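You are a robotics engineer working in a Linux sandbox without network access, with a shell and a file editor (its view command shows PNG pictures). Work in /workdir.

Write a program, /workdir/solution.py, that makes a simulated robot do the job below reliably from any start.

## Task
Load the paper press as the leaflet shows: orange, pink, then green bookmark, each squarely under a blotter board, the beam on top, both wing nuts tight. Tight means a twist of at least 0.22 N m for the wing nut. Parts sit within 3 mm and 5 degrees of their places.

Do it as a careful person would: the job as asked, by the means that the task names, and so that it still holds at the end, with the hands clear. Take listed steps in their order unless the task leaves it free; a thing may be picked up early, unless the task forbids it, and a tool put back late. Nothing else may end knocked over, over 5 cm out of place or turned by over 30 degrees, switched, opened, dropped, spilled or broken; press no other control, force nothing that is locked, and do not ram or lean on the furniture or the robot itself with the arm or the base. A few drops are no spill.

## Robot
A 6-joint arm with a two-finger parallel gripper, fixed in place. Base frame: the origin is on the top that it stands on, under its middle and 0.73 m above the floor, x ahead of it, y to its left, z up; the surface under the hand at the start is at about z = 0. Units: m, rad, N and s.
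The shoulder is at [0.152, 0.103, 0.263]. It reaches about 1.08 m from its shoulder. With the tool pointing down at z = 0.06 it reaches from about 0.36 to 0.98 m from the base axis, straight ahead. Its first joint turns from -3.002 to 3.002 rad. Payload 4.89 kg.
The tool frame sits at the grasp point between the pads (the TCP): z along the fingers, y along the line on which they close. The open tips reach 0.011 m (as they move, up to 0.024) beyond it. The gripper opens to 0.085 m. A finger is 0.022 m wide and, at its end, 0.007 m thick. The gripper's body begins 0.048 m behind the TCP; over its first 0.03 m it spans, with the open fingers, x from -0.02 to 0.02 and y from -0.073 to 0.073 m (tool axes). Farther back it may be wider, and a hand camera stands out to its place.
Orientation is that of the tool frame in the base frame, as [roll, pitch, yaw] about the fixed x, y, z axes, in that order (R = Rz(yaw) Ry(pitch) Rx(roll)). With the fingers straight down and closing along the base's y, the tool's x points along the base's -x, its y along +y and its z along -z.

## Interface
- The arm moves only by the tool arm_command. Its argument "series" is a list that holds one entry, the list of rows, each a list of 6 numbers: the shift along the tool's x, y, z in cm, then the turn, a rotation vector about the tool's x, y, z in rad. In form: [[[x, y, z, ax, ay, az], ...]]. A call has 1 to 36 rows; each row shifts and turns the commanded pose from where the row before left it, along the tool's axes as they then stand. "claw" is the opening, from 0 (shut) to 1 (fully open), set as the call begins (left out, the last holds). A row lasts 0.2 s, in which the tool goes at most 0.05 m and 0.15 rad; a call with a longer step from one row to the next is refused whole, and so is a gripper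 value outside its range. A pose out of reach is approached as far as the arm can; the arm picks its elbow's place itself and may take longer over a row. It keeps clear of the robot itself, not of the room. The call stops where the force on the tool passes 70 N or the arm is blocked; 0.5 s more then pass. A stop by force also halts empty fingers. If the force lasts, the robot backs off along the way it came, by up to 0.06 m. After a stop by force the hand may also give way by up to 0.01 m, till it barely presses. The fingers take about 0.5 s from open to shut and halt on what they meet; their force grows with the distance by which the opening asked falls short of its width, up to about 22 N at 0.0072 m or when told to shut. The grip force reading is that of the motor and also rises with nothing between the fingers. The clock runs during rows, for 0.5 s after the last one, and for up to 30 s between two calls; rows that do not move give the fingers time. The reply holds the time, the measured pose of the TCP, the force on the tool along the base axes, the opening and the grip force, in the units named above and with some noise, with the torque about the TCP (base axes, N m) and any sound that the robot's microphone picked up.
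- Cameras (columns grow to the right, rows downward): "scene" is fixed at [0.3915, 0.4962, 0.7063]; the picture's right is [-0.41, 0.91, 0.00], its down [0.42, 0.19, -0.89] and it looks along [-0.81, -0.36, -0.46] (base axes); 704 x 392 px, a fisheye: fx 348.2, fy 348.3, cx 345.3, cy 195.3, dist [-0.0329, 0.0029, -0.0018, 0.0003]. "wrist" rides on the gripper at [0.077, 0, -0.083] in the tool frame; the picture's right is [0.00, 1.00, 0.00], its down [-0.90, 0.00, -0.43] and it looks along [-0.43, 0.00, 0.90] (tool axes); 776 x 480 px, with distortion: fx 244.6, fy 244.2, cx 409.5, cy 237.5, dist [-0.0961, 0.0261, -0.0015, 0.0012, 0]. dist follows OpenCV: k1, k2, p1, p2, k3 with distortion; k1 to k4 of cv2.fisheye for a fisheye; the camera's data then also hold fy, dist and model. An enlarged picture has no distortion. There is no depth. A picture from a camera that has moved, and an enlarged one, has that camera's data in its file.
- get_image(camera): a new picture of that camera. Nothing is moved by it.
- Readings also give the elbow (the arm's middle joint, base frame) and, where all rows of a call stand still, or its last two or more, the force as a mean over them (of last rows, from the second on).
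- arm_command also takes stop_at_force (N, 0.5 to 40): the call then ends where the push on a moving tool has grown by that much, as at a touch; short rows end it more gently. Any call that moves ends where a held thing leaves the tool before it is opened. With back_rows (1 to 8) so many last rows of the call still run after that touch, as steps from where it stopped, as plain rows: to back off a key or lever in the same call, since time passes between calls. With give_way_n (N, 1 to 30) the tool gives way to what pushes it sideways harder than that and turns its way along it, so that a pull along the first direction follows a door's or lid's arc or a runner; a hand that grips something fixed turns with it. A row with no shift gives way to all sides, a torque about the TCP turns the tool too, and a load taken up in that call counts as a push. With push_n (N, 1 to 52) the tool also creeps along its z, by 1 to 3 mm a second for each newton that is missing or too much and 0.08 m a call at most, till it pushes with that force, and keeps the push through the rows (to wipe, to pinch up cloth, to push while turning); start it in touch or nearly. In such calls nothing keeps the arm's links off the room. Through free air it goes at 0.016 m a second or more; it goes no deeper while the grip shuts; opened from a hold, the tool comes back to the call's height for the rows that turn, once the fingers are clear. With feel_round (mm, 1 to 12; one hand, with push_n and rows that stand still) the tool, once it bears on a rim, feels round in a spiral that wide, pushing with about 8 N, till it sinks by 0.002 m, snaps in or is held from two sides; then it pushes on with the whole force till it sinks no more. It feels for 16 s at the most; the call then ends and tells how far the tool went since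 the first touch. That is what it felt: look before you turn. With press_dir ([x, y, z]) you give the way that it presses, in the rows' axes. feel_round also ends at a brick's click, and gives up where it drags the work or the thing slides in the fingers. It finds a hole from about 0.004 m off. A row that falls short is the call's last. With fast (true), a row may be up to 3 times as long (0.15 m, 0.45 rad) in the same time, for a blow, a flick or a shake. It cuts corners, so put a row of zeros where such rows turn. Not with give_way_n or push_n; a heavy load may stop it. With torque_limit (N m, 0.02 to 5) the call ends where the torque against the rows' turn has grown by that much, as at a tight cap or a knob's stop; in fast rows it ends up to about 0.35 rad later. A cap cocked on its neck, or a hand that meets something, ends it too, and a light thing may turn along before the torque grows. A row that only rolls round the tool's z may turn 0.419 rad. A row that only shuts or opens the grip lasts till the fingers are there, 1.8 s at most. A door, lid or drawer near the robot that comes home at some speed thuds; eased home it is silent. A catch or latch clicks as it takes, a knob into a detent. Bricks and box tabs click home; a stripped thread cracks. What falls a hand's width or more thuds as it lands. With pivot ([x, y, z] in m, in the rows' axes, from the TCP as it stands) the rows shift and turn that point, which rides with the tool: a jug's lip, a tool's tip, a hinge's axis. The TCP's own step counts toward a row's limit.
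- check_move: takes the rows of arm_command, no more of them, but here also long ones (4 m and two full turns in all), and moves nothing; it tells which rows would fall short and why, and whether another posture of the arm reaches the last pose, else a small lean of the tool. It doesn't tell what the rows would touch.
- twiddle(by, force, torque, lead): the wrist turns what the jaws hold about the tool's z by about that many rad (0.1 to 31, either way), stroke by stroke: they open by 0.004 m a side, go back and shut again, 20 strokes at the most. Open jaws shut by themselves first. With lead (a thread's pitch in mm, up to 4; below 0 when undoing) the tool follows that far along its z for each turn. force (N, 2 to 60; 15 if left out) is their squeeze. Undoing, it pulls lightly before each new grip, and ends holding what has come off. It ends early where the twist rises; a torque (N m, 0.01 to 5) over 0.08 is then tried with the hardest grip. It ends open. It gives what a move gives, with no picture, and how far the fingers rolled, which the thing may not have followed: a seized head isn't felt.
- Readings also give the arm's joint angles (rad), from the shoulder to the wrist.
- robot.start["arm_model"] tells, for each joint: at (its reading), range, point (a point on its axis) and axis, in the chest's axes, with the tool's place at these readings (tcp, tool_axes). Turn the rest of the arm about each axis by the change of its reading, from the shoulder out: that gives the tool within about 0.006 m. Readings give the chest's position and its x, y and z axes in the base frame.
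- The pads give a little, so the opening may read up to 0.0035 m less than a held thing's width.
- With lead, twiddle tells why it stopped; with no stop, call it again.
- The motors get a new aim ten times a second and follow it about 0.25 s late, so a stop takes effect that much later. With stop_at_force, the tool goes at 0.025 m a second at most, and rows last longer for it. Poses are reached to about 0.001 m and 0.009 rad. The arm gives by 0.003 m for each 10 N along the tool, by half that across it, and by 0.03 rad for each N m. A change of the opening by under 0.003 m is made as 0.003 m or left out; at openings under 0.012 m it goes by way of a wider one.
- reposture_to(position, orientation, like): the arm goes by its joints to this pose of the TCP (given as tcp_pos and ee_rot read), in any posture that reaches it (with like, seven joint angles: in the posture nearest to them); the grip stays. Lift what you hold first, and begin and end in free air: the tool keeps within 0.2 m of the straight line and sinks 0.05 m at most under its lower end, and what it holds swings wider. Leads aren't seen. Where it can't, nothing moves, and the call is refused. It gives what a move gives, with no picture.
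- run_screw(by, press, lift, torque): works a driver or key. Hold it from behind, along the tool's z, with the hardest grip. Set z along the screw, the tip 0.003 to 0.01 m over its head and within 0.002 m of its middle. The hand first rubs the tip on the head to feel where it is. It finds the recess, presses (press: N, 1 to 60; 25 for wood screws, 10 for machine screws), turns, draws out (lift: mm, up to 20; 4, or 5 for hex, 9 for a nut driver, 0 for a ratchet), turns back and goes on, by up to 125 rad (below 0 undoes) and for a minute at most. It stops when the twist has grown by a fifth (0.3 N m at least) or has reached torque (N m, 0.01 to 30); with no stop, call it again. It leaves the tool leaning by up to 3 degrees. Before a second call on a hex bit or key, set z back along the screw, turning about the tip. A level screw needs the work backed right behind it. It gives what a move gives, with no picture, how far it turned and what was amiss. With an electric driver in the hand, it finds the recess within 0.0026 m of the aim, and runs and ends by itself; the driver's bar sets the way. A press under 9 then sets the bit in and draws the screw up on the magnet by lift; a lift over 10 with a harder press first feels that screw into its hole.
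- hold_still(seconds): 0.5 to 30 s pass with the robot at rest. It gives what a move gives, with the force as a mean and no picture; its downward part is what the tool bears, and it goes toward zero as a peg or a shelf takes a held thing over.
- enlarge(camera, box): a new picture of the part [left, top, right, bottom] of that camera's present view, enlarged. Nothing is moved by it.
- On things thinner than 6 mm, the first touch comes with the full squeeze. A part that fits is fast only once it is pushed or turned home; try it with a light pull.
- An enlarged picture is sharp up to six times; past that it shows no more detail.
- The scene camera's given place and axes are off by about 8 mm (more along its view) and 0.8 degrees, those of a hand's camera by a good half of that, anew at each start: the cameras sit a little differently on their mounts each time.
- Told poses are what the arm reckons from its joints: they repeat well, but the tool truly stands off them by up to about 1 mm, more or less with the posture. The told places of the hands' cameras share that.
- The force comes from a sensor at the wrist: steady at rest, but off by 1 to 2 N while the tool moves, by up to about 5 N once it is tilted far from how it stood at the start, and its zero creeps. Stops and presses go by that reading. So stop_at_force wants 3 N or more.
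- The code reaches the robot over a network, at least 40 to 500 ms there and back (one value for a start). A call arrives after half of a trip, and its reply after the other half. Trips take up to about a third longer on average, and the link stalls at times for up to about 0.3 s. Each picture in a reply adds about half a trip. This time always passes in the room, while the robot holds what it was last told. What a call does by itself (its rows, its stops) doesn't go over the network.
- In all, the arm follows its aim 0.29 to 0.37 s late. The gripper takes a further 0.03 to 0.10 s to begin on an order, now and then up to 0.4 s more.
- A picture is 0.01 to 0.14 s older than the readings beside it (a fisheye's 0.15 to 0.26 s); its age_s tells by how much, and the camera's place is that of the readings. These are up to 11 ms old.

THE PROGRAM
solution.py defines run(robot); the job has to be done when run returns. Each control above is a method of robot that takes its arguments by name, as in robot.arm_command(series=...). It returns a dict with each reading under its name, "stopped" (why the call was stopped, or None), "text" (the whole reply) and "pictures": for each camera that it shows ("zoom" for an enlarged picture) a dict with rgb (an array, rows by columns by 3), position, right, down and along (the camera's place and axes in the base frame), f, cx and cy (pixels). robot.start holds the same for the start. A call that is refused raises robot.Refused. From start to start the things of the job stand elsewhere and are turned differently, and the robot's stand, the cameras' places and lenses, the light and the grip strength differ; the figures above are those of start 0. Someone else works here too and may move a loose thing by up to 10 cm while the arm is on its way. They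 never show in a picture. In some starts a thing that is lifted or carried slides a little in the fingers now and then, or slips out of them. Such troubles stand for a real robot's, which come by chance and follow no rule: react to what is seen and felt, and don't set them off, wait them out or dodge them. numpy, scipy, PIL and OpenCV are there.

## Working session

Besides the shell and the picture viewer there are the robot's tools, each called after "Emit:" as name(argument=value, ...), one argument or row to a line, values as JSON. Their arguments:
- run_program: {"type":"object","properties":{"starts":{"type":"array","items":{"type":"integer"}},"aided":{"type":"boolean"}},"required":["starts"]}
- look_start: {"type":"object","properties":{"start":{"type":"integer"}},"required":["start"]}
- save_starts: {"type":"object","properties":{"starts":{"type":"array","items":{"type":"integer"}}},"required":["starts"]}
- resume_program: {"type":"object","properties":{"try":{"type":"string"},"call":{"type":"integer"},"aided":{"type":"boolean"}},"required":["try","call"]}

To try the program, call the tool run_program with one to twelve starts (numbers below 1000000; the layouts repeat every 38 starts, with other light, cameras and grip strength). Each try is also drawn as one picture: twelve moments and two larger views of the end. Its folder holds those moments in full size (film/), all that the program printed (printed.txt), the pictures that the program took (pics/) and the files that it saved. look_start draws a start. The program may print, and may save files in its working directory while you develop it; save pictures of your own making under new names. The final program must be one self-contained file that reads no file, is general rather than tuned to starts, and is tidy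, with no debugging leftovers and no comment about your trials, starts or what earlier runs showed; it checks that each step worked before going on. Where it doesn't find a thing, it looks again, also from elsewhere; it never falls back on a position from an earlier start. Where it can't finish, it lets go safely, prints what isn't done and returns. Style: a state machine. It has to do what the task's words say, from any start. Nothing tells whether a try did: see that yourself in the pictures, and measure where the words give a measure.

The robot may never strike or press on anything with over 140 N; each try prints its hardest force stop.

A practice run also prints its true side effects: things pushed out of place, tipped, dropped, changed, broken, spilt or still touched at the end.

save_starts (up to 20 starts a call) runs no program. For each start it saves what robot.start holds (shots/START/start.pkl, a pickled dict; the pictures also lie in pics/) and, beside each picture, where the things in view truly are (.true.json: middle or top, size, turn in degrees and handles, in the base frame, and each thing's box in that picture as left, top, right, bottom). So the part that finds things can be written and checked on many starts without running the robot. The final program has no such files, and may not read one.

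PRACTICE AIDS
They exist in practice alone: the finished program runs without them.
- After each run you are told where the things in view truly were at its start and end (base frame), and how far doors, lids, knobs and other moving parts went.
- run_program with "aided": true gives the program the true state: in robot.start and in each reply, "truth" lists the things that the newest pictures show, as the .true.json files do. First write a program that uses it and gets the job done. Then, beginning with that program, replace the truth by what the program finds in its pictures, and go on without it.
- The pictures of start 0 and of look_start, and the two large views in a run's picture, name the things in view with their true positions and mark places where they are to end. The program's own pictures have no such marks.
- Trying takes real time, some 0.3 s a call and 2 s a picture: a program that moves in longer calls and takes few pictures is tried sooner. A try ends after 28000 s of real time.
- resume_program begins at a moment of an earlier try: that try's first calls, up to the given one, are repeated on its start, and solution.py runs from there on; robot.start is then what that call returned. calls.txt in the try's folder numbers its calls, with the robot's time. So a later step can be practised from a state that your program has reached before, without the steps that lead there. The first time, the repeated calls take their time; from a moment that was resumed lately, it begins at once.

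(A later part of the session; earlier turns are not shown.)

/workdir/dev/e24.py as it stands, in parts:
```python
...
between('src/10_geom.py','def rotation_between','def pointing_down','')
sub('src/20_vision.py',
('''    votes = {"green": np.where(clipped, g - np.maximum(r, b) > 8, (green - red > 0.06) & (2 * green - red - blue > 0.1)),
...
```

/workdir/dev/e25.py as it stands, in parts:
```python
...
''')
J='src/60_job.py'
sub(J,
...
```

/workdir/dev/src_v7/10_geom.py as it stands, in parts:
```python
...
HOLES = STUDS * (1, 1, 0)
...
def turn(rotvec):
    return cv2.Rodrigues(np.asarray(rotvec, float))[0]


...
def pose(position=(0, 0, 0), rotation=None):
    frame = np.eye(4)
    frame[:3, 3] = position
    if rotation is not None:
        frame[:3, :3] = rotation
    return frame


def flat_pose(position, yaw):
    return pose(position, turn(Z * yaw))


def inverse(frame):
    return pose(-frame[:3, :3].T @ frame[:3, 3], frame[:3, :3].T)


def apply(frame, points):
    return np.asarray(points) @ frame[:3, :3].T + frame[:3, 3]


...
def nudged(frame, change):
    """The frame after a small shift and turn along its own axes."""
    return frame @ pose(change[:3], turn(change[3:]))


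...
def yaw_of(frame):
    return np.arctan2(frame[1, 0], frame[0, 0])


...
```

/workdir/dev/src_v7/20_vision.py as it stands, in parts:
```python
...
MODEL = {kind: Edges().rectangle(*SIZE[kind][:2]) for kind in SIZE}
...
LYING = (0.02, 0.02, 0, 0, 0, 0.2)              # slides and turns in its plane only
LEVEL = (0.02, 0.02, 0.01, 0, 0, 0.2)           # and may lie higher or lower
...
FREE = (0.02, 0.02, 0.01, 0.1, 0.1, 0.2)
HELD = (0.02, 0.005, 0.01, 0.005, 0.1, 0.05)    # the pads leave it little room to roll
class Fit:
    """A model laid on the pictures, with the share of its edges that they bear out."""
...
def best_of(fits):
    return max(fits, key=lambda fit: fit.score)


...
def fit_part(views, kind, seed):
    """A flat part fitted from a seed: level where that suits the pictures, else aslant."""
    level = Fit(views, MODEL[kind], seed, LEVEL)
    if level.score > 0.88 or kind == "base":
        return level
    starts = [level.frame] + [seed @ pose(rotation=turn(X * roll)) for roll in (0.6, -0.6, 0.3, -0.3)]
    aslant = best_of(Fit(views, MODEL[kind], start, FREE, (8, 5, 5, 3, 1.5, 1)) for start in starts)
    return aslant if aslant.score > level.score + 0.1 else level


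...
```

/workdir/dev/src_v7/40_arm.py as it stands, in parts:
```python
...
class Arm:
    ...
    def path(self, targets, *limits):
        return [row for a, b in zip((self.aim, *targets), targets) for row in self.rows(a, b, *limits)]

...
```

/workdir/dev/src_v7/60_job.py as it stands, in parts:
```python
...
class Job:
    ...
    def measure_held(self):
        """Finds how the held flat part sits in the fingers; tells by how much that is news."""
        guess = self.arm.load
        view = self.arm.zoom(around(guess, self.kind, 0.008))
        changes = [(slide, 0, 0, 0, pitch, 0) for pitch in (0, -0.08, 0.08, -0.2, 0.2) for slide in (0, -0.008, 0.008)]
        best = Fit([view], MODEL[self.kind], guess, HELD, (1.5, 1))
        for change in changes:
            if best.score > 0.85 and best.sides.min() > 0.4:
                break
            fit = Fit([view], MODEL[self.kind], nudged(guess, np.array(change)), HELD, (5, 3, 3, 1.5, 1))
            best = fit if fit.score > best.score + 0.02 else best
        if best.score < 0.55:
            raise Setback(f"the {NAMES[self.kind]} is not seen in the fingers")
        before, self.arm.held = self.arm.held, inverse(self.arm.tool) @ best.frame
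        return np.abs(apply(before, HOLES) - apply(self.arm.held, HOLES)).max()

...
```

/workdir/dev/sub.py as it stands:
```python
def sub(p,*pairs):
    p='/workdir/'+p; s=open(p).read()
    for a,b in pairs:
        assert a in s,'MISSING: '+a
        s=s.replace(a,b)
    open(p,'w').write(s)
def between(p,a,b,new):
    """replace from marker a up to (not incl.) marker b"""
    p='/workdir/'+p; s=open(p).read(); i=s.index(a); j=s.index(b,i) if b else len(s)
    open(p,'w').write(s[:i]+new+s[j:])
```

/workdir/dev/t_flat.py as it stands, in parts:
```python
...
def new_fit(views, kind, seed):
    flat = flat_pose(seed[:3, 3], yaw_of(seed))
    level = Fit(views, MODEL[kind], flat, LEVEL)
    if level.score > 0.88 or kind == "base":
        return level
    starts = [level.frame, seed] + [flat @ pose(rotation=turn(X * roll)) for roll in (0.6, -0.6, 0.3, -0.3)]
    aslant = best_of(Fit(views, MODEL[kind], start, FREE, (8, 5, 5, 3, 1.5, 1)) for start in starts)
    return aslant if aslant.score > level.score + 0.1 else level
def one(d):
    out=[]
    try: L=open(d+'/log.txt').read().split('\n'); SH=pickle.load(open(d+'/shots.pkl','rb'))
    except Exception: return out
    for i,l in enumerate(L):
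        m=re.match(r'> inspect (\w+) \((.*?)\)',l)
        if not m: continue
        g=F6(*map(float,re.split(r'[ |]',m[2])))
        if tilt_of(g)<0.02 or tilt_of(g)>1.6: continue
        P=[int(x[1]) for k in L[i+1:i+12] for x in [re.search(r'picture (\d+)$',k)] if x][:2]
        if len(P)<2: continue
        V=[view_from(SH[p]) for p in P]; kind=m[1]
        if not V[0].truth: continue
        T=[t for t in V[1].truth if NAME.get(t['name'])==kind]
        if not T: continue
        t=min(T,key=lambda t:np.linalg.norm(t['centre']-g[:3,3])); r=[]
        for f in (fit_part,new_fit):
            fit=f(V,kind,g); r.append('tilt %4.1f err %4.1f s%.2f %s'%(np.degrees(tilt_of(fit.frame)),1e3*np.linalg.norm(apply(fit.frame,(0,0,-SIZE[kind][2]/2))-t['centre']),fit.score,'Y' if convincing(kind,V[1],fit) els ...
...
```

```bash
cd /workdir && python - <<'E'
import sys; sys.path.insert(0,'dev')
from sub import *
sub('src/20_vision.py',('''    level = Fit(views, MODEL[kind], seed, LEVEL)
    if level.score > 0.88 or kind == "base":
        return level
    starts = [level.frame] + [seed @ pose(rotation=turn(X * roll)) for roll in (0.6, -0.6, 0.3, -0.3)]
    aslant = best_of(Fit(views, MODEL[kind], start, FREE, (8, 5, 5, 3, 1.5, 1)) for start in starts)
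    return aslant if aslant.score > level.score + 0.1 else level
''','''    flat = flat_pose(seed[:3, 3], yaw_of(seed))
    level = Fit(views, MODEL[kind], flat, LEVEL)
    if level.score > 0.88 or kind == "base":
        return level
    starts = [level.frame, seed] + [flat @ pose(rotation=turn(X * roll)) for roll in (0.6, -0.6, 0.3, -0.3)]
    aslant = best_of(Fit(views, MODEL[kind], start, FREE, (8, 5, 5, 3, 1.5, 1)) for start in starts)
    return aslant if aslant.score > level.score + 0.1 else level


def fit_held(view, kind, guess):
    """A part in the fingers, fitted from where it last sat.  The beam's edges are easily mixed up
    with the base's rim behind them, so a change in its height has to be well borne out."""
    def merit(fit):
        risen = np.abs(apply(inverse(guess) @ fit.frame, HOLES)[:, 2]).max()
        return fit.score - 30 * min(risen, 0.007) * (kind == "beam")

    best = max((Fit([view], MODEL[kind], guess, freedom, (1.5, 1)) for freedom in (HELD, LYING)), key=merit)
    for pitch, slide in itertools.product((0, -0.08, 0.08, -0.2, 0.2), (0, -0.008, 0.008)):
        if best.score > 0.85 and best.sides.min() > 0.4:
            break
        fit = Fit([view], MODEL[kind], nudged(guess, np.array([slide, 0, 0, 0, pitch, 0])), HELD, (5, 3, 3, 1.5, 1))
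        best = fit if merit(fit) > merit(best) + 0.02 else best
    return best
'''))
between('src/60_job.py','        changes = [(slide, 0, 0, 0, pitch, 0) for pitch','        if best.score < 0.55:','        best = fit_held(view, self.kind, guess)\n')
E
cat src/50_plan.py; sed -n 1,300p src/60_job.py
```

```text
# ---------------------------------------------------------------- room for the hand

CAMERA_BOX = ((0.03, -0.024, -0.125), (0.095, 0.024, -0.078))
WRIST_BOXES = [((-0.04, -0.04, -0.19), (0.04, 0.04, -0.15)), ((-0.055, -0.055, -0.29), (0.055, 0.055, -0.19))]
BACK_LIMIT = 0.455          # the leaflet slopes up from beyond this x
TIP_FLATS = np.array([(-0.0205, 0, 0.0155), (0.0205, 0, 0.0155)])       # where a nut's wings are widest
NUT_SPAN = 0.041
STANDING_LEAN = -1.2        # the tool's lean as it stands a nut on the table
FALLS_UPRIGHT = 0.4         # a nut let go at up to this tilt surely drops onto its hub


def box_surface(low, high, spacing):
    axes = [np.linspace(a, b, int(np.ceil((b - a) / spacing)) + 1) for a, b in zip(low, high)]
    points = np.stack(np.meshgrid(*axes), -1).reshape(-1, 3)
    return points[(np.isclose(points, low) | np.isclose(points, high)).any(1)]


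@functools.lru_cache
def hand_points(opening):
    boxes = hand_boxes(opening) + [CAMERA_BOX] + WRIST_BOXES
    return np.vstack([box_surface(low, high, 0.004 if high[2] > 0 else 0.007 if high[2] > -0.07 else 0.02)
                      for low, high in boxes])


def clearance(points, boxes):
    """About the least distance from the points to the boxes (frame, low corner, high corner)."""
    least = 1.0
    for frame, low, high in boxes:
        local = apply(inverse(frame), points)
        beyond = np.maximum(low - local, local - high).T
        least = min(least, np.maximum(np.maximum(beyond[0], beyond[1]), beyond[2]).min())
        if least < 0:
            break
    return least


def room_for(hand, grip, obstacles):
    """The least room that the hand has as it comes in to a pose."""
    room = clearance(apply(grip, hand), obstacles)
    return room if room < 0 else min(room, clearance(apply(grip @ pose((0, 0, -0.02)), hand), obstacles))


def box_under(frame, kind, margin=0.0):
    """A flat part with all that is under it."""
    low, high = part_box(kind)
    return frame, (low[0], low[1] - margin, -0.2), (high[0], high[1] + margin, 0)


def post_box(frame, x, y, radius, top):
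    return frame, (x - radius, y - radius, -0.05), (x + radius, y + radius, top)


def nut_box(place):
    return pose(place), (-0.022, -0.022, -0.03), (0.022, 0.022, 0.013)


def leaflet_box(foot):
    return pose((foot, 0, 0), turn(Y * 0.55)), (0, -2, -0.1), (0.2, 2, 0.34)


def is_upright(nut):
    return tilt_of(nut) < 0.3


class NutGrip:
    """A way to take a nut: from wing tip to wing tip, or across the wings merely to move it."""

    def __init__(self, nut, quarter, skew, lean, slide, depth, gap):
        self.by_tips, self.upright = quarter % 2 == 1, is_upright(nut)
        axes = pointing_down(yaw_of(nut) + quarter * np.pi / 2 + skew, lean)
        points = apply(nut, NUT_POINTS)
        across = points @ axes[:, 1]
        self.span = np.ptp(across)
        self.opening, reach = round(self.span + gap, 3), finger_reach(self.span)
        holds = apply(nut, TIP_FLATS if self.by_tips else [(0, 0, 0.008 if self.upright else 0.021)])
        middle = holds.mean(0)
        tool = pose(middle + axes @ (slide, across.min() + self.span / 2 - middle @ axes[:, 1], depth - reach), axes)
        lowest = apply(tool, [(x, 0, reach) for x in (-0.011, 0.011)])[:, 2].min()
        floor = max(points[:, 2].min(), -0.002)
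        self.tool = shifted(tool, Z * max(floor + 0.001 - lowest, 0))
        self.grazes = holds[:, 2].min() < floor + 0.005       # then the fingertips feel for the floor
        self.held = inverse(self.tool) @ nut
        holds = apply(inverse(self.tool), holds)
        bite = reach + WING_T / 2 - holds[:, 2].max()
        self.holds = bite > 0.0015 and np.abs(holds[:, 0]).max() < 0.0105
        self.fits_stud = self.by_tips and self.upright and lean == 0
        self.stands_it = self.by_tips and not self.upright and self.held[0, 2] > 0.3    # wings to the camera's side
        left_over = tilt_of(pose(rotation=pointing_down(0, STANDING_LEAN)) @ self.held)
        # A nut that lies too far over to be stood up in one go is first laid on its side.
        self.parking_lean = STANDING_LEAN + (np.pi / 2 - left_over) * (left_over > FALLS_UPRIGHT + 0.2)
        self.merit = 150 * min(bite, 0.008) + 100 * gap - 10 * abs(skew)
        if self.upright:
            self.merit += 4 * self.by_tips - 10 * abs(lean) - 100 * abs(slide)
        else:
            self.merit += (self.stands_it * np.clip(2.5 - 3 * (left_over - FALLS_UPRIGHT), 0.5, 2.5)
                           - 2 * abs(lean) - 60 * abs(slide - 0.003 * self.stands_it))


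def nut_grips(nut, obstacles):
    """The grips on a nut that touch nothing else, the best first; room adds to a grip's merit."""
    choices = itertools.product(range(4), (0, 0.15, -0.15, 0.3, -0.3), (0, 0.2, -0.2, 0.35, -0.35, 0.55),
                                (0, -0.003, 0.003, -0.006, 0.006), (0.008, 0.004, 0), (0.008, 0.005))
    waiting = sorted((grip for grip in (NutGrip(nut, *choice) for choice in choices) if grip.holds),
                     key=lambda grip: grip.merit)
    free = []
    while waiting or free:
        if free and (not waiting or free[-1].merit >= waiting[-1].merit):
            yield free.pop()
            continue
        grip = waiting.pop()
        room = room_for(hand_points(grip.opening), grip.tool, obstacles)
        if room > 0.0003:
            grip.merit -= 500 * max(0.004 - room, 0)
            free = sorted(free + [grip], key=lambda grip: grip.merit)


def nut_drags(nut, obstacles):
    """Tool poses with the shut fingertips on a nut, each with the pose at which it has been
    drawn into more room; the best first."""
    points, hand = apply(nut, NUT_POINTS), hand_points(0)
    room = min(clearance(points, obstacles), 0.002)
    top = (*apply(nut, (0, 0, HUB_H))[:2], apply(nut, NUT_PIECES[0])[:, 2].max())
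    ways = [way for way in 0.035 * rays_at(np.arange(16) * np.pi / 8)
            if all(clearance(points + share * way, obstacles) > room - 0.002 for share in (0.3, 0.6, 1))]
    ways.sort(key=lambda way: 0.05 * np.linalg.norm(top + way - WORK_MIDDLE)
              - min(clearance(points + way, obstacles), 0.03))
    for way, lean, quarter in itertools.product(ways, (0, -0.25, 0.25, -0.5, 0.5), range(4)):
        tool = pose(top, pointing_down(yaw_of(nut) + (quarter + 1) * np.pi / 2, lean)) @ pose((0, 0, -finger_reach(0)))
        if all(room_for(hand, end, obstacles) > 0.001 for end in (tool, shifted(tool, way))):
            yield tool, shifted(tool, way)


# ---------------------------------------------------------------- the job

LOOKOUTS = ((0, 0), (0, 0.25), (0, -0.28), (-0.22, -0.05), (-0.18, -0.3))      # about the middle of the work
PARKING = [(x, y) for x in (0.06, 0.09, 0.02, 0.13) for y in (-0.52, -0.6, -0.45, -0.56, -0.68) if x > mast_limit(y)]

TIP_DEPTH = {"board": 0.007, "beam": 0.013, **dict.fromkeys(BOOKMARKS, 0.0045)}
GRIP_TRIES = {"board": 3, "beam": 6, "nut": 5, **dict.fromkeys(BOOKMARKS, 2)}     # before the part is shifted
PINCH_LEAN = -0.5       # on a flat support, only the corners of leaning fingertips get hold of a bookmark
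LANE = {1: 0.105, -1: -0.142}       # where parts wait beside the press: on its open side, on the beam's side
CARRY_LIFT = 0.016                  # how far above their seats they are carried

PROBES = MM * np.array([(0, 0, 0), (0, 0, 0), (1.2, 0, 0), (-1.2, 0, 0), (0, 1.2, 0), (0, -1.2, 0)])

NUT_GRIP_HEIGHT = 0.030     # of the TCP over the hub's foot
ROLL_LIMIT = 2.9
FORK_OPENING, FORK_PLAY = 0.024, 0.72       # and the turn until the fingers meet the wings
# Stud and twist (N m).  One nut alone would tip the beam, so both are run down and then tightened in turn.
TIGHTENING = ((1, 0.15), (0, 0.3), (1, 0.4), (0, 0.4), (1, 0.4))

PATIENCE = 100      # so many states may pass without progress
NUT_PATIENCE = 30   # and so many before a nut that will not stand up is left for later


class Job:
    def __init__(self, robot):
        self.arm = Arm(robot)
        self.press = None               # the base's top face
        self.layers = 0                 # how many parts of STACK lie in the press
        self.begun = 0                  # and how many have been taken up
        self.dropped = False            # whether the last of them fell and has not been put right
        self.standing = []              # loose nuts that were seen to stand on their hubs
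        self.threaded = [None, None]    # the nuts on the studs, in the frame of the press
        self.tight = 0                  # how many steps of TIGHTENING are done
        self.overviews = []
        self.supply = []                # the kinds and poses of the parts on their rails
        self.beam_rest = self.beam = None
        self.brass = []                 # places where a loose nut may lie
        self.lead = None                # where to look first for the thing in work
        self.part = self.nut = None     # where that thing lay before it was taken
        self.origin = None              # the tool's pose as it was taken
        self.grip = None
        self.bad_grips = []
        self.putting_down = False
        self.press_drawn = False        # whether the press was drawn aside to make room
        self.reviewed = False           # whether the press was seen from above after a doubt
        self.idle = 0                   # how many states have passed without progress

    # ---- what is known

    @property
    def kind(self):
        return STACK[self.layers]

    @property
    def stacked(self):
        return self.layers == len(STACK)

    @property
    def stud(self):
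        """The first stud whose nut is not yet down at the beam, or None."""
        return next((index for index, nut in enumerate(self.threaded) if nut is None or gap_under(nut) > 0.0004), None)

    @property
    def progress(self):
        return self.layers, sum(nut is not None for nut in self.threaded), self.tight, len(self.standing)

    @property
    def rests(self):
        return [box_under(frame, kind, 0.014) for kind, frame in self.supply]

    def seat(self, layers, lift=0.0):
        """Where the top face of so many layers belongs."""
        return self.press @ pose((0, 0, stack_height(layers) + lift))

    def press_boxes(self):
        boxes = [box_under(self.press, "base")]
        boxes += [box_under(self.seat(n), kind) for n, kind in enumerate(STACK[:self.layers], 1)
                  if kind not in BOOKMARKS]
        tops = [(STUD_R, STUD_TOP) if nut is None else (NUT_SPAN / 2, nut[2, 3] + 0.022) for nut in self.threaded]
        return boxes + [post_box(self.press, x, 0, *top) for x, top in zip(STUDS[:, 0], tops)]

    def floor_at(self, place):
        """The height of the stack, the base or the table, whichever is under a place."""
        return max((frame[2, 3] for frame, low, high in self.press_boxes()[:-2]
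                    if clearance([(*place[:2], 0)], [(frame, low, high)]) < 0), default=0.0)

    def obstacles(self, nut):
        """What the hand has to miss at a nut."""
        middle, back = apply(nut, NUT_MIDDLE), apply(nut, NUT_POINTS)[:, 0].max() + 0.002
        boxes = self.press_boxes() + self.rests + [leaflet_box(max(BACK_LIMIT, back))]
        boxes += [nut_box(place) for place in self.brass if np.linalg.norm((place - middle)[:2]) > 0.025]
        if self.beam_rest is not None:
            pegs = [post_box(self.beam_rest, x, 0.028, 0.0035, 0.008) for x in (-0.05, 0.05)]
            boxes += [box_under(self.beam_rest, "beam rest")] + pegs
            if not self.stacked:
                boxes.append(box_under(self.beam, "beam"))
        return [box for box in boxes if clearance([apply(nut, (0, 0, 0.004))], [box]) > 0]

    def is_untried(self, tool):
        changes = (change_between(tool, bad) for bad in self.bad_grips)
        return all(np.linalg.norm(c[:3]) > 0.0028 or np.linalg.norm(c[3:]) > 0.12 for c in changes)

    # ---- looking

    def overview(self, index):
        """A picture from one of the lookouts, taken once until forgotten."""
        while len(self.overviews) <= index:
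            middle = WORK_MIDDLE + (*LOOKOUTS[len(self.overviews)], 0)
            self.arm.visit(pose(middle + (0.09, 0, 0.33), pointing_down(np.pi, -0.4)), FULL_OPENING)
            self.overviews.append((self.arm.zoom(middle + box_corners((-0.24, -0.26, 0), (0.24, 0.26, 0))), middle))
        return self.overviews[index]

    def sightings(self, kind, heights, lookouts=range(len(LOOKOUTS))):
        """Places of a kind of part, from one lookout after another.  Boards come from the open side
        first, so that none is carried over another."""
        for view, middle in map(self.overview, lookouts):
            found = find_parts(view, kind, middle, (0.24, 0.3), heights)
            yield from sorted(found, key=lambda frame: frame[0, 3]) if kind == "board" else found

    def brass_seen(self, index):
        view, middle = self.overview(index)
        return self.brass_in(view, middle, (0.26, 0.28))

    def brass_in(self, view, middle, half):
        """Places on the table or on the press where a picture shows brass, other than on the studs."""
        for nut in self.threaded:
            if nut is not None:
                view.hide(apply(self.press @ nut, box_corners((-0.022, -0.01, 0), (0.022, 0.01, 0.023))))
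        return [place for floor in sorted({0.0, self.press[2, 3], self.floor_at(self.press[:3, 3])})
                for place in brass_spots(view, middle, half, floor + 0.012)
                if abs(self.floor_at(place) - floor) < 0.02 and place[0] < BACK_LIMIT + 0.01]

    def hover(self, frame, aside, opening):
        """Puts the camera over a flat part, or that far to its side."""
        level = flat_pose(frame[:3, 3], yaw_of(frame))
        self.arm.visit(level @ pose((-0.012, aside, max(0.115, 0.14 - frame[2, 3])), pointing_down(0)), opening)

    def fit_press(self, view, seed, reaches=(3, 1.5, 1)):
        return Fit([view], PressEdges(stack_height(min(self.layers + 1, len(STACK)))), seed, LYING, reaches)

    def search_press(self):
        """The likeliest place of the press in a wide picture."""
        view, tops = self.arm.look(), {(kind, stack_height(n)) for n, kind in enumerate(("base", *STACK))
                                       if kind not in BOOKMARKS and n <= self.layers + 1}
        seeds = [same_way_round(shifted(seed, -top * Z)) for kind, top in sorted(tops, key=lambda top: top[1])[-2:]
                 for seed in search(view, MODEL[kind], self.press[:3, 3], 0.14, self.press[2, 3] + top, 6)]
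        fits = [self.fit_press(view, seed, (8, 5, 3, 1.5, 1)) for seed in [self.press] + seeds]
        return max(fits, key=PressEdges.merit).frame

    def check_press(self, sure=False):
        """Measures the press anew from above.  Unless sure of its place, searches where it is not plain to see."""
        place = self.press
        for _ in range(3):
            self.arm.visit(place @ pose((-0.018, 0, 0.135), pointing_down(0)), 0.07)
            view = self.arm.zoom(around_press(place))
            fit = self.fit_press(view, place, (1.5, 1) if sure else (3, 1.5, 1))
            merit = PressEdges.merit(fit)
            if not sure and merit < 0.65:
                place = self.search_press()
                if apart(place, fit.frame) > 0.003 or merit < 0.3:
                    continue
            self.press = fit.frame
            return view
        raise Setback("the press is not to be seen")

    def press_is_unchanged(self):
        """A look from beside the press, since a held part would hide it from above."""
        view = self.arm.zoom(around_press(self.press))
        view.hide(around(self.arm.load, self.kind, 0.002))
        return self.is_outlined(view, self.layers, 0.003)

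    def is_outlined(self, view, layers, tolerance):
        """Whether a picture of the press shows the edges of the top one of so many layers in their place."""
        seat = self.seat(layers)
        fit = Fit([view], MODEL[("base", *STACK)[layers]], seat, LYING, (3, 1.5, 1), 0.8)
        error = change_between(seat, fit.frame)
        return fit.score > 0.5 and np.linalg.norm(error[:2]) < tolerance and abs(error[5]) < 0.045

    def is_seated(self, view, layers, tolerance, trusted=True):
        """Whether a picture from above shows the top one of so many layers in its place."""
        kind, seat = STACK[layers - 1], self.seat(layers)
        if kind in BOOKMARKS:
            astray = (shows_blotter(view, seat) or not has_all_edges(view, kind, seat, trusted)
                      or apart(likeliest_place(view, kind, seat), seat) > tolerance)
        else:
            holes = apply(Fit([view], MODEL[kind], seat, PITCHED, (3, 3, 1.5, 1)).frame, HOLES)
            astray = abs(holes[:, 2].max() - seat[2, 3]) > 0.004
        return not astray and self.is_outlined(view, layers, tolerance) and looks_like(kind, view, seat, trusted)

    def inspect(self, kind, guess):
        """The pose of a loose part at or near a guess, from close above it; None if it is not there."""
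        for _ in range(4):
            views = []
            for aside in (0.018, -0.018) if kind == "beam" else (0.045, 0):     # the beam's side looks like its top
                self.hover(guess, aside, SIZE[kind][1] + 0.016)
                views.append(self.arm.zoom(around(guess, kind, 0.014)))
            fit = fit_part(views, kind, guess)
            if convincing(kind, views[-1], fit) and apart(fit.frame, guess) < 0.012 and self.is_loose(kind, fit.frame):
                return fit.frame
            heights = [SIZE[kind][2] + 0.006, 0.035, 0.06]
            found = [frame for frame in find_parts(self.arm.look(), kind, guess[:3, 3], 0.16, heights)
                     if self.is_loose(kind, frame)]
            if not found:
                return None
            guess = min(found, key=lambda frame: apart(frame, guess))
        return None

    def is_loose(self, kind, frame):
        """False for the press itself and for the boards that are already in it."""
        return kind != "board" or apart(frame, self.press) > 0.02 or (
            frame[2, 3] > self.seat(self.layers)[2, 3] + 0.005)

    def nut_views(self, place):
        """Close pictures of a place from three sides."""
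        views = []
        for offset in ((0.04, -0.06), (-0.04, -0.06), (0, 0.03)):
            self.arm.visit(pose(place + (*offset, 0.125), pointing_down(np.pi / 2)), FULL_OPENING)
            views.append(self.arm.zoom(place + box_corners((-0.03, -0.03, -0.012), (0.03, 0.03, 0.012))))
            for frame, low, high in self.press_boxes()[:-2]:
                if frame[2, 3] > place[2]:
                    views[-1].hide(apply(frame, box_corners((*low[:2], -0.008), high)))
        return views

    def inspect_nut(self, place):
        """The pose of a loose nut at or near a place; None if there is none."""
        for _ in range(2):
            nut = find_nut(self.nut_views(place), place)
            if nut is not None and is_near(apply(nut, NUT_MIDDLE), place, 0.018) and self.is_wanted(nut[:3, 3]):
                return nut
            spots = list(filter(self.is_wanted, self.brass_in(self.arm.look(), place, 0.13)))
            if not spots:
                return None
            place = min(spots, key=lambda spot: np.linalg.norm(spot - place))
        return None

    def is_wanted(self, place):
        """False for a nut that is on its stud and, until the stack is built, for one that stands ready."""
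        settled = [self.press @ nut for nut in self.threaded if nut is not None] if self.stacked else self.standing
        return not any(is_near(place, nut[:3, 3], 0.02) for nut in settled)

    def forget_nut(self, place):
        self.standing = [nut for nut in self.standing if not is_near(nut[:3, 3], place, 0.025)]
        self.brass = [other for other in self.brass if not is_near(other, place, 0.025)]

    def nut_on_stud(self, index):
        """The pose, in the frame of the press, of the nut that is seen on a stud; None if there is none."""
        views = self.nut_views(apply(self.press, STUDS[index]) + 0.002 * Z)
        seeds = [self.press @ flat_pose(STUDS[index] - drop * Z, yaw)
                 for drop in (0.002, 0.008, 0.014) for yaw in np.radians(np.arange(0, 180, 12))]
        seeds.sort(key=lambda seed: Fit(views, NUT_TOP, seed, UPRIGHT, (3,)).score)
        fit = best_of(Fit(views, NUT_TOP, seed, UPRIGHT, (3, 2, 1.5, 1, 0.7)) for seed in seeds[-6:])
        nut = inverse(self.press) @ fit.frame
        if fit.score < 0.6 or not is_near(nut[:3, 3], STUDS[index], 0.003):
            return None
        return flat_pose((*STUDS[index, :2], nut[2, 3]), yaw_of(nut))

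    def measure_held(self):
        """Finds how the held flat part sits in the fingers; tells by how much that is news."""
        guess = self.arm.load
        view = self.arm.zoom(around(guess, self.kind, 0.008))
        best = fit_held(view, self.kind, guess)
        if best.score < 0.55:
            raise Setback(f"the {NAMES[self.kind]} is not seen in the fingers")
        before, self.arm.held = self.arm.held, inverse(self.arm.tool) @ best.frame
        return np.abs(apply(before, HOLES) - apply(self.arm.held, HOLES)).max()

    # ---- states: each does a step, checks it and names the next state

    def choose(self):
        if self.press is None:
            return self.find_press
        if self.layers == 0 and len(self.standing) < 2 and self.idle < NUT_PATIENCE:
            return self.find_nut
        if not self.stacked:
            return self.find_part
        if self.stud is not None:
            return self.find_nut if self.threaded[self.stud] is None else self.screw_down
        return self.tighten if self.tight < len(TIGHTENING) else self.finish

    def find_press(self):
        arm = self.arm
        arm.go(shifted(arm.tool, Z * max(0.35 - arm.tool[2, 3], 0)))
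        arm.swing_toward(WORK_MIDDLE)
        arm.visit(pose(WORK_MIDDLE + (0.1, 0, 0.38), pointing_down(np.pi, -0.4)), FULL_OPENING)
        arm.camera.cast = colour_cast(arm.look(), WORK_MIDDLE)
        for self.press in self.sightings("base", [SIZE["base"][2]]):
            self.press[2, 3] = SIZE["base"][2]
            views = []
            for *place, heading, lean in ((0, -0.08, 0.14, 0, 0), (0, 0.1, 0.14, 0, 0), (-0.03, 0, 0.14, np.pi / 2, 0),
                                          (0.02, 0, 0.2, 0, -0.4), (0, 0, 0.14, -np.pi / 2, 0), (-0.01, 0, 0.12, 0, 0)):
                arm.visit(self.press @ pose(place, pointing_down(heading, lean)))
                views.append(arm.zoom(around_press(self.press)))
            self.press = calibrate(arm.camera, views, self.press)
            if self.press is not None:
                self.press = self.fit_press(views[-1], self.press).frame
                return self.survey
        self.press = None
        raise Setback("the press was not found")
```

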